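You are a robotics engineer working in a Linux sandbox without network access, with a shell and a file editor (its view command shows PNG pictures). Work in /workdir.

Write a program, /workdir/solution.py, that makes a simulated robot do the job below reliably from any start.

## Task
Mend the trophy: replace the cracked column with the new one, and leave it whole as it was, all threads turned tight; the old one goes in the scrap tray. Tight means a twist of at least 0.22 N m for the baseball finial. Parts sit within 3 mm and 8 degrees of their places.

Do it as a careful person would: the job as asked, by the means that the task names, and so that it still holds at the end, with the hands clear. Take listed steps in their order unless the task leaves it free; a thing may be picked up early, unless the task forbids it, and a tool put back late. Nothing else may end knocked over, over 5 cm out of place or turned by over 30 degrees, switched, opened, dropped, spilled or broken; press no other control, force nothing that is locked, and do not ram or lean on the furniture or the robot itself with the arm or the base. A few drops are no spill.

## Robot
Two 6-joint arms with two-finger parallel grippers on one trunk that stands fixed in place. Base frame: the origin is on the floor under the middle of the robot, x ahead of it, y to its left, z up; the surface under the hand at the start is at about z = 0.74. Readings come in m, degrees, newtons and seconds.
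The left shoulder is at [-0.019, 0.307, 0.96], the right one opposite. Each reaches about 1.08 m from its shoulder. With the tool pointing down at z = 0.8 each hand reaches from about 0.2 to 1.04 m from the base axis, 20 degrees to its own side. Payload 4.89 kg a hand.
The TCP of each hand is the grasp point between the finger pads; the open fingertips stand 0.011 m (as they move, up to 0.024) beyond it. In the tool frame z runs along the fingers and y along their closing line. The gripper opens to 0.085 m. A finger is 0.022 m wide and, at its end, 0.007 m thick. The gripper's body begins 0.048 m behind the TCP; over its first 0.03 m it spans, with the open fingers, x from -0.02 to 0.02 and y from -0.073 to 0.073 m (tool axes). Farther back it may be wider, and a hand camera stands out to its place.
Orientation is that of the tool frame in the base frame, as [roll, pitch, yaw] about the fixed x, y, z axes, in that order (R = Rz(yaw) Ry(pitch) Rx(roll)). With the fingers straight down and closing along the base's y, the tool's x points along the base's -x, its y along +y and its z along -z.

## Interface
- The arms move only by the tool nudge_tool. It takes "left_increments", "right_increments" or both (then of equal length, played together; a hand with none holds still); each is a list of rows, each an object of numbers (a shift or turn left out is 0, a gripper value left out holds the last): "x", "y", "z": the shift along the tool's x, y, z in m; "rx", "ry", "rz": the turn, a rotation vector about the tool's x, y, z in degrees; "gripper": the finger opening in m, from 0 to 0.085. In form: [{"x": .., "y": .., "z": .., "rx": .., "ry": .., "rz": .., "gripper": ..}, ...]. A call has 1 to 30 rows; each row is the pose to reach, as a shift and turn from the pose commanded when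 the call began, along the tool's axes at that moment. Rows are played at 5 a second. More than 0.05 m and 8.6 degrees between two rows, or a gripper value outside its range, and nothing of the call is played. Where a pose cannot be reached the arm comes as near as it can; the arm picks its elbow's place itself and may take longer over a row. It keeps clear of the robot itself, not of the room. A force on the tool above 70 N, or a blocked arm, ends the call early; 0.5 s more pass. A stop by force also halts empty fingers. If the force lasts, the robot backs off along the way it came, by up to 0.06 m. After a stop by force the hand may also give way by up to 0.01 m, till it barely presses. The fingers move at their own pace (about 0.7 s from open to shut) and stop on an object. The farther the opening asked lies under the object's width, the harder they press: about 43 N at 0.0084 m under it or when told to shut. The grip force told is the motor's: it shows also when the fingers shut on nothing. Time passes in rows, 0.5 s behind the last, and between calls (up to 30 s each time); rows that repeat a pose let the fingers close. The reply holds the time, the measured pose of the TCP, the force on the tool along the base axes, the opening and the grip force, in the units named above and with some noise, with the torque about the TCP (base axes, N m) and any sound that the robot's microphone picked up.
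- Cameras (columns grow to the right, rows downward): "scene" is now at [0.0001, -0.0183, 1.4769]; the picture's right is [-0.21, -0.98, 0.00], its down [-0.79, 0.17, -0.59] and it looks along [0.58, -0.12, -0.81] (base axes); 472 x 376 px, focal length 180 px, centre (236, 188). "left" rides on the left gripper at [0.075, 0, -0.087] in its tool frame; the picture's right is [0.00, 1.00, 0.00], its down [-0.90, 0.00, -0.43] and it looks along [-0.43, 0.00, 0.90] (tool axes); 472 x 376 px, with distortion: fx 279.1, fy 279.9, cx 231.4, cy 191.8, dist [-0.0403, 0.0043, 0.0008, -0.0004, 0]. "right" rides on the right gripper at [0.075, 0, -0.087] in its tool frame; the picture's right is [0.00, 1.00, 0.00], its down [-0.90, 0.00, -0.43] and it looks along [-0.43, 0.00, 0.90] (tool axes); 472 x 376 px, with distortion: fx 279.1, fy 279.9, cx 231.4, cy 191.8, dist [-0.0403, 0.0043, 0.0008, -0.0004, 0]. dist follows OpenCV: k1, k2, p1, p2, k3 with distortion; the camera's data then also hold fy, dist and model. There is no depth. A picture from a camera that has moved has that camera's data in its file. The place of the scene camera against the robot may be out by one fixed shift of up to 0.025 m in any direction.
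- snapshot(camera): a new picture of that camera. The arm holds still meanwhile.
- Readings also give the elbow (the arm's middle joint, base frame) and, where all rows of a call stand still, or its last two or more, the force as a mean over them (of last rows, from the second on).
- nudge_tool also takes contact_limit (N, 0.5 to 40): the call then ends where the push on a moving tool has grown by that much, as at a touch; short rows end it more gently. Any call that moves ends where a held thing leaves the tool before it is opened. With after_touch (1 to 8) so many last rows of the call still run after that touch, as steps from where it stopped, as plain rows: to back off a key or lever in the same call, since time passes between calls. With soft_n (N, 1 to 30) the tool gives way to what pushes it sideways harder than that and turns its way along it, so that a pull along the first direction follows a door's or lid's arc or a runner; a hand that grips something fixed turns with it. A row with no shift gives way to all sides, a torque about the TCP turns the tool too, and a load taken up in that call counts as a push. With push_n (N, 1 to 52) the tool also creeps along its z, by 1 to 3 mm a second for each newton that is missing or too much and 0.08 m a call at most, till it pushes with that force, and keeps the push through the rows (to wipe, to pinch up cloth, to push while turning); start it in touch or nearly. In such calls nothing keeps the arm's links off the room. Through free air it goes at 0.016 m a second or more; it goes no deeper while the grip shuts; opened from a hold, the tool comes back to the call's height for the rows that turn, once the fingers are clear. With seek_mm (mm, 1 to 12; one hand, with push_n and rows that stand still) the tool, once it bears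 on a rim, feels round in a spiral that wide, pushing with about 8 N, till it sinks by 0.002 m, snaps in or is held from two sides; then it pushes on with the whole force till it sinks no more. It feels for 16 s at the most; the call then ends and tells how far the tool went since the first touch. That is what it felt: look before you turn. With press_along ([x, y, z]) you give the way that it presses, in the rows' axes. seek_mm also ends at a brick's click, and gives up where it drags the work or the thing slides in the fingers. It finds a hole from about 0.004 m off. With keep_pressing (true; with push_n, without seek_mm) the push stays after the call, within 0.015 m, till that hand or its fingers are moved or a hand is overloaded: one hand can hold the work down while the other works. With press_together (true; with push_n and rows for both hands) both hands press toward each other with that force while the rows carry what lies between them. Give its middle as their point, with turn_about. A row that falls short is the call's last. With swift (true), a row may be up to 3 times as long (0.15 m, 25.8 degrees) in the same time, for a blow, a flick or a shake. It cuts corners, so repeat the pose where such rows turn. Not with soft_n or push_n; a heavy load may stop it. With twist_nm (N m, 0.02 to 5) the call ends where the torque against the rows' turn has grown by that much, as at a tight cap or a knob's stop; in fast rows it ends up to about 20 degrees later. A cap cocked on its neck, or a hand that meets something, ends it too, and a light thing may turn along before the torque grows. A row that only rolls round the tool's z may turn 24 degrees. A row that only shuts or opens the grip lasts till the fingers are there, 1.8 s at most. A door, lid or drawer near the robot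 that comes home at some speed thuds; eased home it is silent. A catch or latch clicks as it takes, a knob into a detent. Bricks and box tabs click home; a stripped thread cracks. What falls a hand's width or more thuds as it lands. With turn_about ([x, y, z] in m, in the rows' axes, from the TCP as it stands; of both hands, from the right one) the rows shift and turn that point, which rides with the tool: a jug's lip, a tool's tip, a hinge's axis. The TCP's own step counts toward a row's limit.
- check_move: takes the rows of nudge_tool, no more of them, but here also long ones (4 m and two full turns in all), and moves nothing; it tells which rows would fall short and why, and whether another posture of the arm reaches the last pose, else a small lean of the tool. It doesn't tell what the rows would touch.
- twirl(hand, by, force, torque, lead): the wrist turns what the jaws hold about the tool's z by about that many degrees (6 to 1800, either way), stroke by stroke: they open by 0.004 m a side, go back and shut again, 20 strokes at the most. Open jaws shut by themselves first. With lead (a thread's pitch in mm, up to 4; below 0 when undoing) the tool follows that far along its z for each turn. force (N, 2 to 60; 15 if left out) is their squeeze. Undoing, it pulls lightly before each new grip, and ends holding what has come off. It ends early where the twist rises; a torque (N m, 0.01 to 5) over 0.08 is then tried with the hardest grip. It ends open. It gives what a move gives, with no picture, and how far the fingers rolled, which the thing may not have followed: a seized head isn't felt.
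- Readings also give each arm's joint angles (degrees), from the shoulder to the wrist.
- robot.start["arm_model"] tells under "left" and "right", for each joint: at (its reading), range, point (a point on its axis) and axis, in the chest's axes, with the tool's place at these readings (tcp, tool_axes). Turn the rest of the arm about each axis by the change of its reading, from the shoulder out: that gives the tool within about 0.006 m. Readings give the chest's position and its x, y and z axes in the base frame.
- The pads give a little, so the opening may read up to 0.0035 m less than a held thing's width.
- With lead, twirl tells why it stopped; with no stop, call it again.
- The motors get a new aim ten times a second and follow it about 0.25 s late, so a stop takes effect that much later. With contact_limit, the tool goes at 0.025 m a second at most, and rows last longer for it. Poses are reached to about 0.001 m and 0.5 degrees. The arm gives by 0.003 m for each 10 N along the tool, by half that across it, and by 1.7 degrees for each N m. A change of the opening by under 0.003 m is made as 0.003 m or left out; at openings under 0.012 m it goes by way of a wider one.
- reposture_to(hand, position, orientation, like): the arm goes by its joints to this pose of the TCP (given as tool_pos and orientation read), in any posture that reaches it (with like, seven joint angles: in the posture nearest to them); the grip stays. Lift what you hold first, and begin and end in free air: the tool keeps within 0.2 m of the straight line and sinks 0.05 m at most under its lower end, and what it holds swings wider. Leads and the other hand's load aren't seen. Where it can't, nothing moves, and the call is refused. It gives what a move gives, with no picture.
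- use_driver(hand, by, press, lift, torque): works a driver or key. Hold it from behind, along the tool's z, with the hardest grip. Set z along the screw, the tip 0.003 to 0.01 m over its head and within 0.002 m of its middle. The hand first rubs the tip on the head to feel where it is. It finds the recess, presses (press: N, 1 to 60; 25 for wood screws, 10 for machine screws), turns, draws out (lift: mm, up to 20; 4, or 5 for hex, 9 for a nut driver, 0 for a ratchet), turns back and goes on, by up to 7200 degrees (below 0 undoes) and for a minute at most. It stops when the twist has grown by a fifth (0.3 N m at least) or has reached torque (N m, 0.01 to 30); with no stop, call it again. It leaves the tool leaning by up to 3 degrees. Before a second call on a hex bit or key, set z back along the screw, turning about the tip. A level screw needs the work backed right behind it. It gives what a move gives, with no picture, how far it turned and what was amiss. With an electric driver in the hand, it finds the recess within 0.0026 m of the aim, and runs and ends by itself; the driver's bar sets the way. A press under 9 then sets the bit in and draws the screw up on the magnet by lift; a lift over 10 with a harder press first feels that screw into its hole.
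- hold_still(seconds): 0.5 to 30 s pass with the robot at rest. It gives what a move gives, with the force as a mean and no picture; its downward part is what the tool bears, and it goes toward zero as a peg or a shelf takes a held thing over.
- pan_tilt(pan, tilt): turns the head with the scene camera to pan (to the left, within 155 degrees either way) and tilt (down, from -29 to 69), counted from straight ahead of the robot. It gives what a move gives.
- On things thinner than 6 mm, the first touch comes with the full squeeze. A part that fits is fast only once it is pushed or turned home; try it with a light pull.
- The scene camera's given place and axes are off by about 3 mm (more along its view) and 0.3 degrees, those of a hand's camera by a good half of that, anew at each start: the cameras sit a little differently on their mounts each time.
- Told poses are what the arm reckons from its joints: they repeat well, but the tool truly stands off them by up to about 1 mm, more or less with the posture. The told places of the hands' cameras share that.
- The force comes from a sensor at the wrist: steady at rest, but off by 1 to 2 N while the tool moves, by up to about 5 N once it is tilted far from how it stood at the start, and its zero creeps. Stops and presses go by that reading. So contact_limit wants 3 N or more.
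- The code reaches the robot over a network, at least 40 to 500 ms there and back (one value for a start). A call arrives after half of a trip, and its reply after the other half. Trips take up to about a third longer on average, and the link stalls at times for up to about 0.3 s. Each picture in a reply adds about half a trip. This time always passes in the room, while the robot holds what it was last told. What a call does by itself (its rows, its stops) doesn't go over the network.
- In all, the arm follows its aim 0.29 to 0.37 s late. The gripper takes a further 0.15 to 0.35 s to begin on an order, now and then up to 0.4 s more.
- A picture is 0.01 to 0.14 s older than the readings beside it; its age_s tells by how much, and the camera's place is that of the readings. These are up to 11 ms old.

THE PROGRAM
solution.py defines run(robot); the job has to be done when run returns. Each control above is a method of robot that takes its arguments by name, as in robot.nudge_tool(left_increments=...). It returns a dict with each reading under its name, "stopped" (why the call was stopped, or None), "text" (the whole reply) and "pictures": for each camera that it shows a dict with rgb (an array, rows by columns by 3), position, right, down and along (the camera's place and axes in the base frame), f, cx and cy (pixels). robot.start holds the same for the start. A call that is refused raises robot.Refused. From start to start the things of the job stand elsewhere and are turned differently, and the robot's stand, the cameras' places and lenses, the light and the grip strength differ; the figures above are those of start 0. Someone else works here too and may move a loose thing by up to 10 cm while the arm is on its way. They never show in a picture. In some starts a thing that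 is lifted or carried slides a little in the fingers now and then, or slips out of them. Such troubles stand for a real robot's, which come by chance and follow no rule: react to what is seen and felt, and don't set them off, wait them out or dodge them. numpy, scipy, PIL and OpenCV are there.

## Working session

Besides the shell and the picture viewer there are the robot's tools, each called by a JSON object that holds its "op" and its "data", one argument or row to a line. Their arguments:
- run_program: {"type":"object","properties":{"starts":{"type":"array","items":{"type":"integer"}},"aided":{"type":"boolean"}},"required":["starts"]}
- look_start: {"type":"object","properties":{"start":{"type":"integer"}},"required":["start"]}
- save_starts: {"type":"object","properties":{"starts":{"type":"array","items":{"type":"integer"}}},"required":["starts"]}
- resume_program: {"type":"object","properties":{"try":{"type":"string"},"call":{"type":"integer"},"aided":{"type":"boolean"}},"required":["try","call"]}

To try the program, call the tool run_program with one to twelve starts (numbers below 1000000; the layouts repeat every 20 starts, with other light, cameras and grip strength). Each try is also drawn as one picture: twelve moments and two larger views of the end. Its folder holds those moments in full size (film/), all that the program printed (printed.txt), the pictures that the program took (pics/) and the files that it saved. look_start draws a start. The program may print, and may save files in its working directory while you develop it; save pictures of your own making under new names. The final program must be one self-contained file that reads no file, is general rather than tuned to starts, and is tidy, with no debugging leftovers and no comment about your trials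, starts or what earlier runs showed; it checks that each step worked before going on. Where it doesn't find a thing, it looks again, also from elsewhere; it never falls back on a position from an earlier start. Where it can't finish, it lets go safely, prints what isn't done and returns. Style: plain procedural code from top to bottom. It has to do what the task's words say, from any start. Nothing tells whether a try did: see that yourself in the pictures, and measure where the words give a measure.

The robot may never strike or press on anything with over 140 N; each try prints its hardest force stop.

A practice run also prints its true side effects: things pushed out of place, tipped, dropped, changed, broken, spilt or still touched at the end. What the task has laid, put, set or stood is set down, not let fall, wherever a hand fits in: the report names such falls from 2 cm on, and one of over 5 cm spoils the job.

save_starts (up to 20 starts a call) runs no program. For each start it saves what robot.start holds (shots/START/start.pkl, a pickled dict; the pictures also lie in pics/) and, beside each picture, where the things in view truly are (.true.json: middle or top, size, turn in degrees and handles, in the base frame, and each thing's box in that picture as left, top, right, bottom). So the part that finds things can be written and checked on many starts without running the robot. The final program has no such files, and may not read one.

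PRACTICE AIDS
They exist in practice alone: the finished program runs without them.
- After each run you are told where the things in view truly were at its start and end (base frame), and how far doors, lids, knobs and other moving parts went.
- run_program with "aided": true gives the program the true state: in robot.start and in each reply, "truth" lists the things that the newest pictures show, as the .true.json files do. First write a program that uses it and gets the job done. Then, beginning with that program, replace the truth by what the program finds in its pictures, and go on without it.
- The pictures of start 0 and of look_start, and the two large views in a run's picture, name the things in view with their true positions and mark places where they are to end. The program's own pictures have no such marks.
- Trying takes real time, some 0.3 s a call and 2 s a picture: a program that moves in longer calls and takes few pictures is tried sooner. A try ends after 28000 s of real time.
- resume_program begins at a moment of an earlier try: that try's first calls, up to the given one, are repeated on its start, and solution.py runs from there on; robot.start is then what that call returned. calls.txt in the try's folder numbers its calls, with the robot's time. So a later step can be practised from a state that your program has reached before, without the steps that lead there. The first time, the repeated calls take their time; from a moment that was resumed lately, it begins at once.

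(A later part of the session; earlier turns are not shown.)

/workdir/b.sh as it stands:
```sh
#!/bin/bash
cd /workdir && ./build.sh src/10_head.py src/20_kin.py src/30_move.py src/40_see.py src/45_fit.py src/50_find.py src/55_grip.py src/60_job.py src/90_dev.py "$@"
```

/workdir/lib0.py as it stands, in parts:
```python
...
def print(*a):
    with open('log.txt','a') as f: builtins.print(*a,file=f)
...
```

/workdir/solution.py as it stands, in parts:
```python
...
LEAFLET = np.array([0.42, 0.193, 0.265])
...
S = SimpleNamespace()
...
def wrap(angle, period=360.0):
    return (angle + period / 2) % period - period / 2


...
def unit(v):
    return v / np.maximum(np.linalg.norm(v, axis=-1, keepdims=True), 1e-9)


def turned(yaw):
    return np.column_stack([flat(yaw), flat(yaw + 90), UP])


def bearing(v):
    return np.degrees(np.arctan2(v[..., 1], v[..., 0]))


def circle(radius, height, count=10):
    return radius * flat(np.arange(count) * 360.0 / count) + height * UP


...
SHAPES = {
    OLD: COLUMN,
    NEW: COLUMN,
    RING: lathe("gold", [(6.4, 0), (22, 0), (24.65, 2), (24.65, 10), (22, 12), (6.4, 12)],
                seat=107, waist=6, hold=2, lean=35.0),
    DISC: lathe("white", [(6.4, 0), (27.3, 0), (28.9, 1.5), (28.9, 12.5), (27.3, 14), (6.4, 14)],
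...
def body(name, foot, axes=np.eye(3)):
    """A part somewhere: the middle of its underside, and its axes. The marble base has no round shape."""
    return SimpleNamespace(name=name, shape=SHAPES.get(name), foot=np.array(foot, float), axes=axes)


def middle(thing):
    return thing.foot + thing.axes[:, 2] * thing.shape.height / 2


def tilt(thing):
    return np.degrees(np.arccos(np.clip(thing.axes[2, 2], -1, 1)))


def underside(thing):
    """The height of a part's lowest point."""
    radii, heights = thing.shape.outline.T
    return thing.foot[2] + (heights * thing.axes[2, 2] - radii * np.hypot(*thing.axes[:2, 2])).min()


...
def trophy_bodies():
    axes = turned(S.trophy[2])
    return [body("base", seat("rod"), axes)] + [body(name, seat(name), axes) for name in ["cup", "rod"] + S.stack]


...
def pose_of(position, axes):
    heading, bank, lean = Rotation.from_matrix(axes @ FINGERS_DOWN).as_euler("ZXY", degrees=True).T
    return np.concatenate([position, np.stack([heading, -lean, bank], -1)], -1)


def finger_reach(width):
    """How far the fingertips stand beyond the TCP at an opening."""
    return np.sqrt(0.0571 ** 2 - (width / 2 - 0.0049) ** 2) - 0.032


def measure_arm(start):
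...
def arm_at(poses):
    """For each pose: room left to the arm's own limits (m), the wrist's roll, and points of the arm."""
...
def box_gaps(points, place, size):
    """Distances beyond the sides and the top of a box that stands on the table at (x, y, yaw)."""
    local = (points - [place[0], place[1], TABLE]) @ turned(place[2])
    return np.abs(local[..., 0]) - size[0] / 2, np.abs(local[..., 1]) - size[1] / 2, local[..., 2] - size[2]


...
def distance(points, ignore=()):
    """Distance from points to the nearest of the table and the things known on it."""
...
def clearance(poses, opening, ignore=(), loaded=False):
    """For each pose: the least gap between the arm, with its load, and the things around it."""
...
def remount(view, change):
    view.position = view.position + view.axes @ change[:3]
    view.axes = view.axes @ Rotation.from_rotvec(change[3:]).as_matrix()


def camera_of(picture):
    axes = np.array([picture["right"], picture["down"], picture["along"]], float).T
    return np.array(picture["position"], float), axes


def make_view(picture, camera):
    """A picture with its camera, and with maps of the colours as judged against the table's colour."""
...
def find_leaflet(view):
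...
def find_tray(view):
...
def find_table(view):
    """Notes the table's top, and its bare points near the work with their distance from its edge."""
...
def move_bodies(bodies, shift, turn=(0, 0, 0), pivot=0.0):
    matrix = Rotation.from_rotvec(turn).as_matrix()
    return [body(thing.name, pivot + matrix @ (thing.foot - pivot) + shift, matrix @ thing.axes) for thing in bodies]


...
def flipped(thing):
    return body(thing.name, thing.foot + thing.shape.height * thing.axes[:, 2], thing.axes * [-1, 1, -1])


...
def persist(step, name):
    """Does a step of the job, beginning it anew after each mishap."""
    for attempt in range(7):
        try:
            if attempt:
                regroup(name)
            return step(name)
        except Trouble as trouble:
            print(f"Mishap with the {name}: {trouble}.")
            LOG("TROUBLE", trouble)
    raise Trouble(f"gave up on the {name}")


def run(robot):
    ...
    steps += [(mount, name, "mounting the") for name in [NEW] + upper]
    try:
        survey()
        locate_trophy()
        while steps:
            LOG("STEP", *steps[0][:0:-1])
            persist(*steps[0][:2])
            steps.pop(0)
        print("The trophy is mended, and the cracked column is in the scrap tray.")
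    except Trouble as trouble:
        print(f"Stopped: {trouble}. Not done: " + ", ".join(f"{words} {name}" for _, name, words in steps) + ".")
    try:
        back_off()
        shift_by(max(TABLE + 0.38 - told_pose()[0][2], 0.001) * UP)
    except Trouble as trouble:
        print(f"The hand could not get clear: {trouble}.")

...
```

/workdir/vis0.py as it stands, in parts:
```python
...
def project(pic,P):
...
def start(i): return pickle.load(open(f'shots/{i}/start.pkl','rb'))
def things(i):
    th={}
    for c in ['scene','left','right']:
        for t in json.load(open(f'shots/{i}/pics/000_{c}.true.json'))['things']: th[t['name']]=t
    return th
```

```bash
cd /workdir; cat vlib.py data.py mont.py lg.sh vis0.py build.sh; wc -l mock.py; cat mock.py; ls runs; ls runs/007_start0 | head -80
```

```text
import numpy as np,cv2,data,mont,pickle,glob,sys,re,vis0,os,time
exec(''.join(open(f'/workdir/src/{n}.py').read() for n in ('10_head','20_kin','40_see','45_fit','50_find') if os.path.exists(f'/workdir/src/{n}.py')))
def LOG(*a): pass
TN={'trophy urn':URN,'baseball finial':FINIAL}
def nm(n): return TN.get(n,n)
MOUNT=pickle.load(open('/workdir/ba.pkl','rb'))[1]
S.free=None; S.mounting=np.zeros(6); S.table_tone={}; S.held=None; S.loose={}; S.stack=[]; S.leaflet=S.tray=S.trophy=None
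S.camera=(np.array([0.075,0,-0.087]),Rotation.from_euler('zxy',[90,0,-25.46],degrees=True).as_matrix())
_cur=[None]
def tbody(T,name):
    t=T[name]; return body(name,np.array(t['centre'])-SHAPES[name].height/2*UP,turned(t['yaw']))
def getview(f,mount=True):
    """loads a picture of runs 007-010 and sets S to the true state"""
    pic,T,st=data.load(f); T={nm(k):v for k,v in T.items()}
    run=f.split('/')[-2]; cam='right' if '_right_' in f else 'scene'
    S.free=st['free']; S.reply=st['reply']
    if _cur[0]!=run:
        _cur[0]=run; S.table_tone={}
        s0=vis0.start(int(run.split('start')[1])%20)
        p=s0['pictures']['right']; P,A=camera_of(p); R=Rotation.from_euler('xyz',s0['right_orientation'],degrees=True).as_matrix()
        S.camera=(R.T@(P-s0['right_tool_pos']),R.T@A)
    if mount: S.mounting=MOUNT.get(run,np.zeros(6)).copy()
    v=make_view(pic,cam); v.T=T; v.st=st; v.f=f; v.rgb=pic['rgb']; v.label=re.search(r'\d+_([a-z_A-Z]+?)_(right|scene|left)',f.split('/')[-1]).group(1)
    S.stack=[nm(n) for n in st['stack']]; S.tray,S.leaflet=st['tray'],st['leaflet']
    S.trophy=np.array([*T['trophy base']['centre'][:2],T['trophy base']['yaw']]) if 'trophy base' in T else st['trophy']
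    S.loose={nm(n):body(nm(n),[p[0],p[1],TABLE],turned(p[2])) for n,p in st['loose'].items()}
    S.held=None; v.held=nm(st['held']) if st['held'] else None
    if v.held and v.held in T and v.tool is not None:
        b=tbody(T,v.held); S.held=body(v.held,v.tool[1].T@(b.foot-v.tool[0]),v.tool[1].T@b.axes)
    return v
def draw(v,bodies,others=(),col=(0,255,0),text=None,pad=8):
    p,a,o=lines(v,bodies,others)
    if len(p)==0: return np.zeros((460,460,3),np.uint8)
    px=project(v,p); lo,hi=px.min(0),px.max(0); c=(lo+hi)/2; h=(hi-lo).max()/2+pad
    k=460/(2*h); M=np.array([[-k,0,230+k*c[0]],[0,-k,230+k*c[1]]])
    im=cv2.warpAffine(np.ascontiguousarray(v.rgb[...,::-1]).astype(np.uint8),M,(460,460),flags=cv2.INTER_CUBIC)
    for q,oo in zip(px@M[:,:2].T+M[:,2],o): cv2.circle(im,(int(round(q[0])),int(round(q[1]))),1,col if oo>=0 else (255,255,0),-1)
    cv2.putText(im,v.f.split('/')[-2][4:]+'/'+v.f.split('/')[-1][:14]+' '+(text or ''),(3,12),0,0.45,(255,255,255),1)
    return im
import pickle,glob,numpy as np,os,re
def load(f):
    pic,truth,st=pickle.load(open(f,'rb'))
    return pic,{t['name']:t for t in truth or []},st
def files(pat): 
    return sorted(glob.glob(pat),key=lambda f:(int(re.search(r'runs/(\d+)',f).group(1)),int(re.search(r'start(\d+)',f).group(1)),f))
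import sys,pickle,cv2,numpy as np
def load(f):
    if f.endswith('.pkl'):
        o=pickle.load(open(f,'rb'))
        if isinstance(o,tuple): o=o[0]
        return np.ascontiguousarray(o['rgb'][...,::-1])
    return cv2.imread(f)
def mont(files,out,cols=2,scale=2,rot=True,crop=None):
    ims=[]
    for f in files:
        im=load(f) if isinstance(f,str) else f
        if crop: im=im[crop[1]:crop[3],crop[0]:crop[2]]
        if rot: im=im[::-1,::-1]
        im=cv2.resize(im,None,fx=scale,fy=scale,interpolation=cv2.INTER_CUBIC)
        if isinstance(f,str): cv2.putText(im,f.split('/')[-1],(4,14),0,0.5,(0,255,255),1)
        ims.append(im)
    while len(ims)%cols: ims.append(ims[0]*0)
    cv2.imwrite(out,np.vstack([np.hstack(ims[i:i+cols]) for i in range(0,len(ims),cols)]))
if __name__=='__main__':
    mont(sys.argv[5:],sys.argv[1],int(sys.argv[2]),float(sys.argv[3]),int(sys.argv[4]))
#!/bin/bash
sed -e 's/real [0-9]* //' -e 's/the force on the tool changed by as much as was asked.*/FORCE/' -e 's/stopped in//' -e 's/(right hand)//' -e "s/{'contact_limit': \([0-9.]*\)}/CL\1/" -e "s/'//g" -e 's/; the commanded pose.*//' | grep -v "^      |  row" | cut -c1-${1:-240}
import numpy as np, cv2, pickle, json
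def project(pic,P):
    d=np.asarray(P,float)-pic['position']
    z=d@pic['along']; z=np.maximum(z,1e-3)
    x=d@pic['right']/z; y=d@pic['down']/z
    if 'dist' in pic:
        k1,k2,p1,p2,k3=pic['dist']; r2=np.minimum(x*x+y*y,3)
        g=1+r2*(k1+r2*(k2+r2*k3))
        x,y=x*g+2*p1*x*y+p2*(r2+2*x*x),y*g+p1*(r2+2*y*y)+2*p2*x*y
    return np.stack([pic['cx']+pic['f']*x,pic['cy']+pic.get('fy',pic['f'])*y],-1)
def plan_view(pic,z=0.74,res=0.004,xr=(0.1,1.1),yr=(-0.9,0.7)):
    X,Y=np.meshgrid(np.arange(xr[1],xr[0],-res),np.arange(yr[1],yr[0],-res),indexing='ij')
    uv=project(pic,np.stack([X,Y,X*0+z],-1)).astype(np.float32)
    return cv2.remap(pic['rgb'],uv[...,0],uv[...,1],cv2.INTER_LINEAR)
def start(i): return pickle.load(open(f'shots/{i}/start.pkl','rb'))
def things(i):
    th={}
    for c in ['scene','left','right']:
        for t in json.load(open(f'shots/{i}/pics/000_{c}.true.json'))['things']: th[t['name']]=t
    return th
#!/bin/bash
cd /workdir && cat "$@" > solution.py && python3 -m py_compile solution.py && wc -l solution.py
58 mock.py
import sys,os,copy,numpy as np,pickle,importlib.util,time
from scipy.spatial.transform import Rotation as Rot
import vis0,kin0
class Mock:
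    class Refused(Exception): pass
    def __init__(s,i,M):
        s.M=M; s.start=dict(vis0.start(i)); th=vis0.things(i); s.start['truth']=list(th.values())
        s.th=copy.deepcopy(th); s.r={k:v for k,v in s.start.items() if k not in('pictures','truth')}
        s.p=np.array(s.r['right_tool_pos']); s.R=Rot.from_euler('xyz',s.r['right_orientation'],degrees=True).as_matrix()
        s.w=0.085; s.held=None; s.t=0; s.turns=0; s.minroom=1; s.mingap=1; s.rows=0; s.where=None
        b=th['trophy base']
        for n,P in M.PARTS.items():
            if n!='new column': s.th[n]=dict(name=n,centre=[*b['centre'][:2],0.74+P.seat+P.height/2],yaw=b['yaw'],tilt=0)
    def snapshot(s,camera): return dict(truth=copy.deepcopy(list(s.th.values())))
    def nudge_tool(s,right_increments=None,left_increments=None,**kw):
        M=s.M; stop=None
        rows=right_increments or []
        assert len(rows)<=30
        p0,R0=s.p,s.R
        for r in rows:
            p=p0+R0@[r['x'],r['y'],r['z']]; R=R0@Rot.from_rotvec([r['rx'],r['ry'],r['rz']],degrees=True).as_matrix()
            rv=Rot.from_matrix(s.R.T@R).as_rotvec(degrees=True); d=np.linalg.norm(p-s.p)
            assert d<=0.05,d
            assert np.linalg.norm(rv)<=8.6 or (abs(rv[2])<=24 and np.hypot(*rv[:2])<0.1 and d<0.001),rv
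            s.t+=max(0.2,d/0.025 if 'contact_limit' in kw else 0)
            s.p,s.R=p,R
            pose=M.pose_of(p,R); room,roll,_=M.arm_at(pose); s.minroom=min(s.minroom,room)
            assert abs(roll)<175 and (abs(roll-s.r['right_joint angles'][6])<60),(roll,s.r['right_joint angles'][6])
            s.r['right_joint angles']=[0]*6+[float(roll)]
            if not kw and len(rows)>4 and abs(rv[2])<10:
                g=M.clearance(pose[None],s.w,load=M.load_spheres(M.S.held) if M.S.held else None,ignore=('trophy',) if np.linalg.norm(p[:2]-M.S.trophy[:2])<0.02 else ())[0]
                if g<s.mingap: s.mingap=g; s.where=pose.round(3)
            if s.held:
                s.th[s.held]['centre']=(p+R@s.rel).tolist(); s.th[s.held]['yaw']=pose[3]+s.relyaw
            if 'gripper' in r:
                s.w=r['gripper']
                if s.held and s.w>M.PARTS[s.held].width:
                    c=s.th[s.held]['centre']; s.held=None
                for n,P in M.PARTS.items():
                    foot=np.array(s.th[n]['centre'])-[0,0,P.height/2]
                    if not s.held and abs(s.w-P.width+0.012)<1e-6 and np.linalg.norm(M.grip_pose(n,foot,pose[3])[:3]-p)<0.012:
                        s.held=n; s.rel=R.T@(s.th[n]['centre']-p); s.relyaw=s.th[n]['yaw']-pose[3]
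            if s.held: s.w=M.PARTS[s.held].width-0.002
        s.t+=0.5
        f=[0,0,0]; T=[0,0,0]
        if s.held=='baseball finial' and 'new column' in M.S.loose and s.th[s.held]['centre'][2]<0.979 and s.th[s.held]['centre'][2]>0.96: f=[0,0,-4]
        if s.held=='baseball finial' and 'new column' in M.S.stack and kw.get('twist_nm')==0.1: stop='twist'
        if rows and rows[-1]['rz']==3: T=[0,0,0.5]
        s.r.update({'right_tool_pos':s.p.tolist(),'right_orientation':Rot.from_matrix(s.R).as_euler('xyz',degrees=True).tolist(),'right_gripper_width':s.w,'stopped':stop,'clock':round(s.t,1),'right_mean force':f,'right_wrist_torque':T,'text':''})
        return dict(s.r)
if __name__=='__main__':
    for i in map(int,sys.argv[1:]):
        os.chdir('/workdir')
        spec=importlib.util.spec_from_file_location('sol','/workdir/solution.py'); M=importlib.util.module_from_spec(spec); spec.loader.exec_module(M)
        m=Mock(i,M); os.makedirs(f'/tmp/mock/{i}',exist_ok=True); os.chdir(f'/tmp/mock/{i}'); open('log.txt','w').close()
        t=time.time(); M.run(m)
        L=open('log.txt').read().split('\n')
        print(i,'sim',round(m.t),'cpu',round(time.time()-t,1),'room',round(m.minroom,3),'gap',round(m.mingap,3),m.where,'mingrasp gap',min(float(l.split()[-1]) for l in L if l.startswith(('take_off','put_on','pick_up'))),'bad routes',[l for l in L if l.startswith('route') and float(l.split()[2])<-int(l.split()[1])-1])
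002_start0
003_start0
004_start1
004_start2
004_start3
004_start4
005_start3
006_start3
007_start0
007_start1
007_start10
007_start11
007_start2
007_start3
007_start4
007_start5
007_start6
007_start7
007_start8
007_start9
008_start0
008_start10
008_start3
008_start4
008_start6
008_start7
009_start12
009_start13
009_start14
009_start15
009_start16
009_start17
009_start18
009_start19
009_start27
009_start47
009_start67
009_start7
010_start107
010_start27
010_start47
010_start67
010_start7
010_start87
001_survey_scene_none.pkl
002_survey_right_none.pkl
003_ball_right_none.pkl
004_ball_right_none.pkl
005_ball_right_none.pkl
006_ball_right_none.pkl
007_ball_right_none.pkl
008_ball_in_right_none.pkl
009_off_right_baseball-finial.pkl
010_before_down_right_baseball-finial.pkl
011_down_right_none.pkl
012_before_off_right_none.pkl
013_near_off_right_none.pkl
014_off_right_trophy-urn.pkl
015_before_down_right_trophy-urn.pkl
016_down_right_none.pkl
017_before_off_right_none.pkl
018_near_off_right_none.pkl
019_off_right_cup-riser.pkl
020_before_down_right_cup-riser.pkl
021_down_right_none.pkl
022_before_off_right_none.pkl
023_near_off_right_none.pkl
024_off_right_marble-disc.pkl
025_before_down_right_marble-disc.pkl
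026_down_right_none.pkl
027_before_off_right_none.pkl
028_near_off_right_none.pkl
029_off_right_column-ring.pkl
030_before_down_right_column-ring.pkl
031_down_right_none.pkl
032_before_off_right_none.pkl
033_near_off_right_none.pkl
034_off_right_cracked-column.pkl
035_tray_scene_cracked-column.pkl
036_before_down_right_cracked-column.pkl
037_down_right_none.pkl
038_before_up_right_none.pkl
039_at_up_right_none.pkl
040_up_right_new-column.pkl
041_over_high_right_new-column.pkl
042_over_right_new-column.pkl
043_entered_right_new-column.pkl
044_seated_right_new-column.pkl
045_near_on_right_none.pkl
046_on_right_none.pkl
047_before_up_right_none.pkl
048_at_up_right_none.pkl
049_up_right_column-ring.pkl
050_over_high_right_column-ring.pkl
051_over_right_column-ring.pkl
052_entered_right_column-ring.pkl
053_seated_right_column-ring.pkl
054_near_on_right_none.pkl
055_on_right_none.pkl
056_before_up_right_none.pkl
057_at_up_right_none.pkl
058_up_right_marble-disc.pkl
059_over_high_right_marble-disc.pkl
060_over_right_marble-disc.pkl
061_entered_right_marble-disc.pkl
062_seated_right_marble-disc.pkl
063_trouble_scene_marble-disc.pkl
064_trouble_right_marble-disc.pkl
calls.txt
film
film.png
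log.txt
pics
printed.txt
solution.py
```

```bash
cd /workdir; mv mock.py old/mock_v1.py; python3 - <<'E'
import vis0
th=vis0.things(0)
for k,v in th.items(): print(k,{a:b for a,b in v.items() if a not in('name','box')})
s=vis0.start(0); print([k for k in s]); print({k:v for k,v in s['pictures']['scene'].items() if k!='rgb'})
E
grep -m3 -n "mean force" runs/007_start0/log.txt | cut -c1-300; tail -5 runs/007_start0/calls.txt | cut -c1-200
```

```text
trophy base {'centre': [0.503, -0.18, 0.849], 'size': [0.13, 0.09, 0.219], 'yaw': -67.0, 'tilt': 0, 'foot_top_z': [0.74, 0.959]}
new column {'centre': [0.511, -0.433, 0.775], 'size': [0.042, 0.042, 0.07], 'yaw': 19.0, 'tilt': 0, 'foot_top_z': [0.74, 0.81]}
column ring {'centre': [0.503, -0.18, 0.853], 'size': [0.05, 0.05, 0.012], 'yaw': -67.0, 'tilt': 0, 'foot_top_z': [0.847, 0.859]}
marble disc {'centre': [0.503, -0.18, 0.866], 'size': [0.058, 0.058, 0.014], 'yaw': -67.0, 'tilt': 0, 'foot_top_z': [0.859, 0.873]}
cup riser {'centre': [0.503, -0.18, 0.886], 'size': [0.04, 0.04, 0.026], 'yaw': -67.0, 'tilt': 0, 'foot_top_z': [0.873, 0.899]}
trophy urn {'centre': [0.503, -0.18, 0.923], 'size': [0.091, 0.057, 0.048], 'yaw': -67.0, 'tilt': 0, 'foot_top_z': [0.899, 0.947]}
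baseball finial {'centre': [0.503, -0.18, 0.971], 'size': [0.035, 0.035, 0.048], 'yaw': -67.0, 'tilt': 0, 'foot_top_z': [0.947, 0.995]}
cracked column {'centre': [0.503, -0.18, 0.812], 'size': [0.042, 0.042, 0.07], 'yaw': -67.0, 'tilt': 0, 'foot_top_z': [0.777, 0.847]}
scrap {'top': [0.46, 0.19, 0.744], 'size': [0.134, 0.164], 'yaw': -90.0}
['stopped', 'text', 'clock', 'left_tool_pos', 'left_orientation', 'left_force', 'left_wrist_torque', 'left_gripper_width', 'left_grip_force', 'left_joint angles', 'left_elbow', 'right_tool_pos', 'right_orientation', 'right_force', 'right_wrist_torque', 'right_gripper_width', 'right_grip_force', 'right_joint angles', 'right_elbow', 'chest position', 'chest axes', 'head pan, tilt', 'pictures', 'arm_model']
{'position': array([ 1.0000e-04, -1.8300e-02,  1.4769e+00]), 'right': array([-0.2081, -0.9781,  0.    ]), 'down': array([-0.7895,  0.168 , -0.5903]), 'along': array([ 0.5774, -0.1229, -0.8072]), 'f': 179.9, 'cx': 236.0, 'cy': 188.0, 'age_s': 0.029}
209 388.8 s snapshot
210 390.5 s nudge_tool
211 390.7 s snapshot
212 391.0 s snapshot
213 391.3 s snapshot
```

```bash
cd /workdir; cat > mock.py <<'E'
"""kinematic mock with a painter renderer and chance troubles"""
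import sys,os,copy,numpy as np,pickle,importlib.util,time,cv2,traceback,io,contextlib
from types import SimpleNamespace as NS
from scipy.spatial.transform import Rotation as Rot
import vis0
def load():
    spec=importlib.util.spec_from_file_location('sol','/workdir/solution.py'); M=importlib.util.module_from_spec(spec); spec.loader.exec_module(M); return M
COL={'gold':(205,160,60),'blue':(35,55,130),'white':(215,218,228),None:(120,120,125)}
def lathe_quads(shape,n=28):
    o=shape.outline; a=np.arange(n+1)*2*np.pi/n; Q=[];dark=[]
    for k,((r0,z0),(r1,z1)) in enumerate(zip(o,o[1:])):
        m=max(1,int(abs(z1-z0)/0.008))
        for j in range(m):
            ra,rb=r0+(r1-r0)*j/m,r0+(r1-r0)*(j+1)/m; za,zb=z0+(z1-z0)*j/m,z0+(z1-z0)*(j+1)/m
            P=lambda r,z,a:np.stack([r*np.cos(a),r*np.sin(a),z+0*a],-1)
            Q.append(np.stack([P(ra,za,a[:-1]),P(ra,za,a[1:]),P(rb,zb,a[1:]),P(rb,zb,a[:-1])],1))
            dark+=[0.55 if min(r0,r1)==0 else (0.6 if shape.colour=='blue' and 0.004<abs(z1-z0)<0.005 else 1)]*n
    return np.vstack(Q),np.array(dark)
def box_quads(lo,hi,cell=0.012):
    Q=[]
    for ax in range(3):
        u,v=(ax+1)%3,(ax+2)%3
        us,vs=[np.linspace(lo[k],hi[k],int((hi[k]-lo[k])/cell)+2) for k in (u,v)]
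        for side,w in ((-1,lo[ax]),(1,hi[ax])):
            for u0,u1 in zip(us,us[1:]):
                for v0,v1 in zip(vs,vs[1:]):
                    q=np.zeros((4,3)); q[:,ax]=w; q[:,u]=[u0,u1,u1,u0]; q[:,v]=[v0,v0,v1,v1]; Q.append(q[::side])
    return np.array(Q)
class Mock:
    class Refused(Exception): pass
    def __init__(s,i,seed,slip,move):
        s.M=M=load(); s.rng=np.random.default_rng(seed); s.slip,s.move=slip,move
        s.start=dict(vis0.start(i)); th=vis0.things(i)
        s.r={k:v for k,v in s.start.items() if k not in('pictures',)}
        s.p=np.array(s.r['right_tool_pos']); s.R=Rot.from_euler('xyz',s.r['right_orientation'],degrees=True).as_matrix()
        s.w=0.085; s.held=None; s.t=0; s.out=0.0; s.ev=[]; s.pics=0; s.calls=0; s.tight=True; s.mingap=1; s.minroom=1
        W=M.S; W.arm=M.measure_arm(s.start); W.unscrewed=0; W.held=None
        b=th['trophy base']; W.trophy=np.array([*b['centre'][:2],b['yaw']]); W.stack=[M.OLD,M.RING,M.DISC,M.RISER,M.URN,M.FINIAL]; s.urnyaw=b['yaw']
        W.free=None; W.table_tone={}; W.mounting=np.zeros(6)
        v=M.make_view(s.start['pictures']['scene'],'scene'); W.leaflet=M.find_leaflet(v); W.tray=M.find_tray(v); M.find_table(v); s.top=W.top; s.free=W.free
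        c=th['new column']['centre'] if 'new column' in th else NEWAT[i]
        W.loose={M.NEW:M.body(M.NEW,[c[0],c[1],0.74])}
        pos,ax=M.camera_of(s.start['pictures']['right']); s.cam=s.R.T@(pos-s.p),s.R.T@ax
        s.mount=np.r_[s.rng.normal(0,0.001,3),s.rng.normal(0,0.002,3)]; s.sceneoff=s.rng.normal(0,0.006,3)
        s.mesh={n:lathe_quads(sh) for n,sh in M.SHAPES.items()}
        H=[]
        for half in np.split(M.HANDLES,2):
            for a,b2 in zip(half,half[1:]):
                for t in (0,.33,.67): q=a+t*(b2-a); H.append(box_quads(q-0.002,q+0.002))
        H=np.vstack(H); s.mesh[M.URN]=(np.vstack([s.mesh[M.URN][0],H]),np.r_[s.mesh[M.URN][1],np.ones(len(H))])
        s.base=box_quads([-.065,-.045,0],[.065,.045,.032],0.006)
        s.tray=np.vstack([box_quads([-.07,-.085,0],[.07,.085,.004],0.008)]+[box_quads([x-.002,-.085,0],[x+.002,.085,.03]) for x in(-.068,.068)]+[box_quads([-.07,y-.002,0],[.07,y+.002,.03]) for y in(-.083,.083)])
        s.pic0=s.start['pictures']; s.start['pictures']={c:s.render(c) for c in('scene','right')}
    def note(s,*a): s.ev.append('%d:'%s.t+' '.join(map(str,a))); s.log('MOCK',*a)
    def log(s,*a):
        with open('log.txt','a') as f: print(*a,file=f)
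    def bodies(s):
        M=s.M; B=M.trophy_bodies()+list(M.S.loose.values())
        for b in B:
            if b.name==M.URN and M.URN in M.S.stack: b.axes=M.turned(s.urnyaw)
        return B+([s.inhand()] if s.held else [])
    def inhand(s): return s.M.body(s.held.name,s.p+s.R@s.held.foot,s.R@s.held.axes)
    def render(s,cam):
        M=s.M; W=M.S; pic=dict(s.pic0[cam])
        if cam=='right':
            ax=s.R@s.cam[1]; pic.update(position=s.p+s.R@s.cam[0],right=ax[:,0],down=ax[:,1],along=ax[:,2])
        pos,ax=M.camera_of(pic)
        v=NS(position=pos,axes=ax,focal=np.array([pic['f'],pic.get('fy',pic['f'])]),centre=np.array([pic['cx'],pic['cy']]),dist=np.array(pic.get('dist',np.zeros(5))))
        if cam=='right': M.remount(v,s.mount)
        else: v.position=v.position+s.sceneoff
        K=3; im=np.zeros((376*K,472*K,3),np.uint8); im[:]=(150,105,50)
        def paint(Q,C,sort=True,shade=True):
            n=M.unit(np.cross(Q[:,2]-Q[:,0],Q[:,3]-Q[:,1])); c=Q.mean(1); d=v.position-c; z=(Q-v.position)@v.axes[:,2]
            px=M.project(v,Q); keep=((n*d).sum(1)>0)&(z.min(1)>0.015)&(np.abs(px-[236,188]).max(-1).min(1)<330)&(np.abs(px).max((1,2))<900)
            if shade: C=C*(0.55+0.35*np.maximum(n@M.unit(np.array([-.3,.2,.9])),0)+0.15*np.maximum((n*M.unit(d)).sum(1),0))[:,None]
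            idx=np.flatnonzero(keep); idx=idx[np.argsort(-np.linalg.norm(d[idx],axis=1))]
            P=np.round(((px+0.5)*K-0.5)*16).astype(np.int32); C=np.clip(C,0,255).astype(int).tolist()
            for k in idx: cv2.fillConvexPoly(im,P[k],C[k],cv2.LINE_8,4)
        if not hasattr(s,'tab'):
            g=s.top[(np.round(s.top[:,0]*100)%2==0)&(np.round(s.top[:,1]*100)%2==0)]
            s.tab=g[:,None]+0.0101*np.array([[-1,-1,0],[1,-1,0],[1,1,0],[-1,1,0]])
        paint(s.tab,np.tile((150.,145,135),(len(s.tab),1)),shade=False)
        Q=[];C=[]
        def add(q,foot,axes,col,dark=None): Q.append(foot+q@axes.T); C.append(np.outer(np.ones(len(q)) if dark is None else dark,col))
        for b in s.bodies():
            if b.shape is None: add(s.base,b.foot,b.axes,COL['white'])
            else: add(s.mesh[b.name][0],b.foot,b.axes,COL[b.shape.colour],s.mesh[b.name][1])
        add(s.tray,np.r_[W.tray[:2],.74],M.turned(W.tray[2]),(170,38,38))
        if W.leaflet is not None:
            A=M.turned(W.leaflet[2]); add(box_quads([-.21,0,-.002],[.21,.327,0],0.02),np.r_[W.leaflet[:2],.74]-A[:,1]*M.LEAFLET[1]/2,A@Rot.from_euler('x',54,degrees=True).as_matrix(),(235,238,250))
        tip=M.finger_reach(s.w)
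        for y0,y1 in((s.w/2,s.w/2+.007),(-s.w/2-.007,-s.w/2)): add(box_quads([-.011,y0,tip-.05],[.011,y1,tip],0.006),s.p,s.R,(40,40,42))
        paint(np.vstack(Q),np.vstack(C))
        im=cv2.GaussianBlur(cv2.resize(im,(472,376),interpolation=cv2.INTER_AREA).astype(np.float32),(0,0),0.6)
        pic['rgb']=np.clip(im+s.rng.normal(0,1.5,im.shape),0,255).astype(np.uint8); return pic
    def snapshot(s,camera):
        s.pics+=1; s.t+=0.4; return dict(s.r,pictures={camera:s.render(camera)})
    def pan_tilt(s,**k): return dict(s.r)
    def stacktop(s):
        M=s.M; return 0.74+0.037+sum(M.SHAPES[n].height for n in M.S.stack)
    def onrod(s,b): return np.linalg.norm(b.foot[:2]-s.M.S.trophy[:2])<0.004 and b.foot[2]<0.959 and s.M.tilt(b)<20
    def floor(s,b):
        M=s.M
        if s.onrod(b): return 0.955 if b.name==M.FINIAL else s.stacktop()
        if np.linalg.norm(b.foot[:2]-M.S.trophy[:2])<b.shape.width/2 and b.foot[2]>0.95: return 0.959
        return 0.744 if max(M.box_gaps(M.middle(b),M.S.tray,M.TRAY)[:2])<0 else 0.74
    def standing(s,b): return s.M.flipped(b) if b.shape.two_faced and b.axes[2,2]<0 else b
    def lay(s,name,xy,tip,yaw):
        M=s.M; b=M.body(name,np.zeros(3),M.turned(yaw)@Rot.from_euler('y',tip,degrees=True).as_matrix())
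        b.foot+=[*(xy-M.middle(b)[:2]),0]; b.foot[2]+=(0.744 if max(M.box_gaps(M.middle(b),M.S.tray,M.TRAY)[:2])<0 else 0.74)-M.underside(b); M.S.loose[name]=b
    def spot(s,name,near,r):
        M=s.M
        for k in range(500):
            xy=near[:2]+s.rng.uniform(-1,1,2)*r*(1+k/100)/1.42
            if M.distance(np.r_[xy,0.75],['table',name])>0.032 and np.linalg.norm(s.free[:,:2]-xy,axis=1).min()<0.06: return xy
    LIE={'new column':[0,90,90],'cracked column':[0,90,90],'column ring':[0],'marble disc':[0],'cup riser':[0,105,180],'urn':[0,65,120],'finial':[0,82,82]}
    def release(s,fall=False):
        M=s.M; W=M.S; b=s.standing(s.inhand()); s.held=None; n=b.name
        if s.onrod(b):
            W.stack.append(n); gap=b.foot[2]-s.stacktop()+b.shape.height
            if n==M.URN: s.urnyaw=M.bearing(b.axes[:,0])
            if n==M.FINIAL: W.unscrewed=0.008; s.tight=False
            elif gap>0.003: s.note('let fall on rod',n,round(gap,4))
        elif fall: s.lay(n,s.spot(n,b.foot,0.06),s.rng.choice(s.LIE[n]),s.rng.uniform(0,360)); s.note('landed',n,M.middle(W.loose[n]).round(3),round(M.tilt(W.loose[n])))
        else:
            gap=M.underside(b)-s.floor(b)
            if gap>0.003: s.note('let fall',n,round(gap,4))
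            t=M.tilt(b); up=t<25
            if not up: s.note('set down tilted',n,round(t))
            s.lay(n,M.middle(b)[:2],0 if up else min([x for x in s.LIE[n] if x] or [0],key=lambda x:abs(x-t)),M.bearing(b.axes[:,0 if up else 2]))
    def grip(s,w):
        M=s.M; W=M.S
        if s.held and w>s.w+0.003: s.release()
        s.fin=False
        if s.held: return
        if w<s.w:
            for b in s.bodies():
                if b.name not in s.LIE: continue
                pts=np.vstack([M.circle(r,h,48) for r,h in zip(b.shape.radii[::3],b.shape.heights[::3])]); L=(b.foot+pts@b.axes.T-s.p)@s.R
                L=L[(np.abs(L[:,0])<0.011)&(L[:,2]<M.finger_reach(w+0.01))&(L[:,2]>-0.03)]
                if len(L) and np.abs(L[:,1]).max()<s.w/2+0.002 and np.ptp(L[:,1])>w and (b.name in W.loose or b.name==W.stack[-1]):
                    s.w=np.ptp(L[:,1])-0.002; off=(L[:,1].max()+L[:,1].min())/2
                    if abs(off)>0.003: s.note('off-centre grip',b.name,round(off,4))
                    if b.name==M.FINIAL and b.name in W.stack and W.unscrewed<0.0079: s.fin=True; return
                    s.held=M.body(b.name,s.R.T@(b.foot-s.p)-[0,off,0],s.R.T@b.axes)
                    W.loose.pop(b.name) if b.name in W.loose else W.stack.pop(); return
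        s.w=w
    fin=False
    def nudge_tool(s,right_increments=None,left_increments=None,**kw):
        M=s.M; W=M.S; stop=None; rows=right_increments or []; assert len(rows)<=30; s.calls+=1
        p0,R0=s.p,s.R; F=[0,0,0]; T=[0,0,0]
        if s.fin and not hasattr(s,'z0'): s.z0=0
        for r in rows:
            p=p0+R0@[r['x'],r['y'],r['z']]; R=R0@Rot.from_rotvec([r['rx'],r['ry'],r['rz']],degrees=True).as_matrix()
            rv=Rot.from_matrix(s.R.T@R).as_rotvec(degrees=True); d=np.linalg.norm(p-s.p)
            if d>0.05 or not(np.linalg.norm(rv)<=8.6 or (abs(rv[2])<=24 and np.hypot(*rv[:2])<0.1 and d<0.001)): s.note('REFUSED',d,rv); raise s.Refused('row')
            s.t+=max(0.2,d/0.025 if 'contact_limit' in kw else 0)
            a=s.p; s.R=R; n=int(d/0.0005)+1 if 'contact_limit' in kw else 1
            for k in range(1,n+1):
                q=s.p; s.p=a+(p-a)*k/n; down=s.p[2]<q[2]-1e-6
                if s.held and down:
                    b=s.standing(s.inhand())
                    if M.underside(b)<s.floor(b)-0.0015:
                        stop='force'; 
                        if 'contact_limit' not in kw: s.note('RAM with',b.name)
                if down and not s.fin and M.FINIAL in W.stack and np.linalg.norm(s.p[:2]-W.trophy[:2])<0.005 and s.p[2]-M.finger_reach(s.w)<0.942: stop='force'
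                if stop: break
            if s.held and s.held.name==M.FINIAL and s.onrod(s.inhand()) and rv[2]>1 and s.inhand().foot[2]<0.9555:
                s.release(); s.fin=True; W.unscrewed=0.00789
            if s.fin:
                W.unscrewed=W.unscrewed-rv[2]/360*0.00125
                if rv[2]<0 and W.unscrewed<0.0001: T=[0,0,0.4]
                if W.unscrewed<=0: W.unscrewed=0; T=[0,0,0.45]; s.tight=True; stop='twist' if 'twist_nm' in kw else None
                elif W.unscrewed>=0.008:
                    W.unscrewed=0.008; s.w+=0.01; s.grip(s.w-0.02)
                elif r['z']<-0.001 and not rv[2]: F=[0,0,-4]
            pose=M.pose_of(s.p,s.R); room,roll,_=M.arm_at(pose); s.minroom=min(s.minroom,room)
            if not(abs(roll)<175 and abs(roll-s.r['right_joint angles'][6])<60): s.note('ROLL',round(float(roll)),round(s.r['right_joint angles'][6]))
            s.r['right_joint angles']=[0]*6+[float(roll)]
            if 'gripper' in r: s.grip(r['gripper'])
            near=[b.name for b in W.loose.values() if np.linalg.norm(M.middle(b)-s.p)<0.045]+['trophy']*bool(np.linalg.norm(s.p[:2]-W.trophy[:2])<0.035)
            W.held=s.held; g=M.clearance(pose,s.w,near+['table']*bool(s.held),loaded=bool(s.held)); W.held=None
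            if g<s.mingap: s.mingap=g; s.where=round(s.t)
            if s.held and d>0.002 and not stop:
                if s.rng.random()<s.slip: s.note('SLIP',s.held.name); s.release(True); s.w=max(s.w-0.01,0)
                elif s.rng.random()<s.slip*3 and not s.onrod(s.inhand()):
                    b=M.move_bodies([s.held],s.rng.normal(0,0.0015,3)*[1,0,1],[0,s.rng.normal(0,0.04),0],M.middle(s.held))[0]; s.held=b; s.log('MOCK slide')
            if d>0.01 and W.loose and s.rng.random()<s.move:
                n=s.rng.choice(list(W.loose)); b=W.loose[n]
                if np.linalg.norm(M.middle(b)-s.p)>0.1 and n!=M.OLD: s.lay(n,s.spot(n,b.foot,0.1),M.tilt(b),M.bearing(b.axes[:,0])+s.rng.normal(0,15)); s.note('MOVED',n,(M.middle(W.loose[n])-M.middle(b)).round(3))
            if stop: break
        s.t+=0.8
        s.r.update({'right_tool_pos':s.p.tolist(),'right_orientation':Rot.from_matrix(s.R).as_euler('xyz',degrees=True).tolist(),'right_gripper_width':float(s.w),'stopped':stop,'clock':round(s.t,1),'right_mean force':F,'right_force':F,'right_wrist_torque':T,'text':''})
        return dict(s.r)
NEWAT={}
if __name__=='__main__':
    slip,move=float(sys.argv[1]),float(sys.argv[2])
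    for i in map(int,sys.argv[3:]):
        os.chdir('/workdir'); m=Mock(i%20,i,slip,move); P=load(); M=m.M
        os.system(f'rm -rf /tmp/mock/{i}'); os.makedirs(f'/tmp/mock/{i}'); os.chdir(f'/tmp/mock/{i}'); t=time.process_time(); out=io.StringIO()
        try:
            with contextlib.redirect_stdout(out): P.run(m)
        except Exception: print(i,traceback.format_exc()[-900:])
        W=M.S; ok=W.stack==[M.NEW,M.RING,M.DISC,M.RISER,M.URN,M.FINIAL] and W.unscrewed==0 and m.tight and abs(M.wrap(m.urnyaw-W.trophy[2],180))<6 and abs(M.underside(W.loose[M.OLD])-0.744)<1e-3
        print(i,'OK' if ok else 'FAIL','sim',round(m.t),'calls',m.calls,'pics',m.pics,'cpu',round(time.process_time()-t),'room',round(m.minroom,3),'gap',round(m.mingap,3),m.where,'|','; '.join(m.ev)[:600],'|',out.getvalue().replace('\n',' ').replace('The trophy is mended, and the cracked column is in the scrap tray.','done').replace('Mishap with the ','')[:600],flush=True)
E
./b.sh; export OMP_NUM_THREADS=1 OPENBLAS_NUM_THREADS=1; time python3 mock.py 0 0 0
```

```text
1612 solution.py
0 OK sim 679 calls 282 pics 98 cpu 69 room -0.011 gap 0.005 267 |  | new column: the new column was not found. done 
real	1m11.244s
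user	1m9.248s
sys	0m0.358s
```

```bash
cd /workdir; grep -v "^  play\|^route" /tmp/mock/0/log.txt | head -70 | cut -c1-200
```

```text
survey [0.8, -0.3, -88.8] [0.5, 0.2, 92.0] [0.5, -0.2, -68.0] True
LOOK 001_locate_trophy.look_at_right_none real 0 cpu 1
locate 1.6823
LOOK 002_locate_trophy_right_none real 1 cpu 1
LOOK 003_locate_trophy_right_none real 1 cpu 1
LOOK 004_locate_trophy_right_none real 1 cpu 1
calibrate [0.5, -0.2, -67.0] 0.798799991607666 [0.0278, -0.0419, 1.4057, 0.1913, -0.643, 0.0235]
STEP finding the new column
LOOK 005_find_new_scene_none real 2 cpu 3
LOOK 006_inspect.look_at_right_none real 2 cpu 3
LOOK 007_inspect.look_at_right_none real 3 cpu 3
identify new column [0.4758, -0.4345, 0.7772] 48.4 0.739 0.3296000063419342 0.7711
LOOK 008_search.look_at_right_none real 8 cpu 8
LOOK 009_find_new.search_scene_none real 8 cpu 8
LOOK 010_search.look_at_right_none real 8 cpu 9
LOOK 011_inspect.look_at_right_none real 8 cpu 9
LOOK 012_inspect.look_at_right_none real 8 cpu 9
identify new column [0.4822, -0.1422, 0.776] 14.0 0.7372 0.3896999955177307 0.5867
LOOK 013_inspect.look_at_right_none real 18 cpu 18
LOOK 014_inspect.look_at_right_none real 18 cpu 18
identify new column [0.5097, -0.2005, 0.8089] 41.5 0.7694 0.39079999923706055 0.9011
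LOOK 015_find_new.search_scene_none real 27 cpu 27
LOOK 016_search.look_at_right_none real 27 cpu 27
LOOK 017_find_new.search_scene_none real 27 cpu 27
LOOK 018_search.look_at_right_none real 27 cpu 27
LOOK 019_find_new.search_scene_none real 27 cpu 28
LOOK 020_search.look_at_right_none real 28 cpu 28
LOOK 021_find_new.search_scene_none real 28 cpu 28
LOOK 022_search.look_at_right_none real 28 cpu 28
LOOK 023_find_new.search_scene_none real 28 cpu 28
LOOK 024_search.look_at_right_none real 28 cpu 28
LOOK 025_find_new.search_scene_none real 28 cpu 28
TROUBLE the new column was not found
LOOK 026_regroup.look_at_right_none real 28 cpu 28
see_trophy [0.1754, -0.045] 0.8219000101089478 1.6542
LOOK 027_search.look_at_right_none real 29 cpu 29
LOOK 028_regroup.search_scene_none real 29 cpu 29
LOOK 029_inspect.look_at_right_none real 29 cpu 29
LOOK 030_inspect.look_at_right_none real 29 cpu 29
identify new column [0.5111, -0.4332, 0.775] 0.1328 0.74 0.8237000107765198 1.98
STEP taking off the finial
LOOK 031_lower_over_finial.check_trophy_right_none real 34 cpu 34
see_trophy [-0.173, 0.0682] 0.8094000220298767 1.5359
LOOK 032_clear_away.unscrew_right_finial real 35 cpu 35
see_trophy [-0.0153, 0.0157] 0.7943999767303467 1.6066
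LOOK 033_clear_away.set_down_right_finial real 36 cpu 36
see_held finial [-0.3986, -0.0163, 0.5937] [0.0065, 0.0118, 0.0] 0.979200005531311
LOOK 034_clear_away.set_down_right_none real 36 cpu 36
see_part finial [-0.2139, -0.2159, -0.0] 0.925000011920929 1.757
STEP taking off the urn
LOOK 035_take_off.check_trophy_right_none real 36 cpu 36
see_trophy [0.1457, -0.043] 0.7979000210762024 1.6383
handles 0.0 7.5
LOOK 036_take_off.check_trophy_right_none real 37 cpu 37
see_trophy [-0.0293, -0.1584] 0.7900000214576721 1.536
LOOK 037_take_off.check_trophy_right_none real 37 cpu 37
see_trophy [-0.0458, 0.0706] 0.8172000050544739 1.6579
LOOK 038_clear_away.take_off_right_urn real 37 cpu 37
see_trophy [-0.1152, 0.0595] 0.6865000128746033 1.4476
see_held urn [-0.4491, -0.0115, 0.8003] [-0.0564, -0.0646, 0.0] 0.958299994468689
handles 0.0 4.3
LOOK 039_clear_away.set_down_right_urn real 38 cpu 38
see_held urn [-0.0532, 0.006, 0.038] [-0.0357, -0.0884, 0.0] 0.9668999910354614
handles 0.0 11.0
LOOK 040_clear_away.set_down_right_none real 39 cpu 39
see_part urn [-0.0482, 0.3365, -0.0] 1.0 1.9486
handles 0.0 13.3
STEP taking off the cup riser
LOOK 041_take_off.check_trophy_right_none real 39 cpu 39
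see_trophy [0.3978, -0.4049] 0.8400999903678894 1.6032
```

```bash
cd /workdir; d=/tmp/mock/0; python3 mont.py my/m.png 3 1 0 $d/005*.pkl $d/006*.pkl $d/007*.pkl $d/008*.pkl $d/011*.pkl $d/029*.pkl
```

```text
(no output)
```

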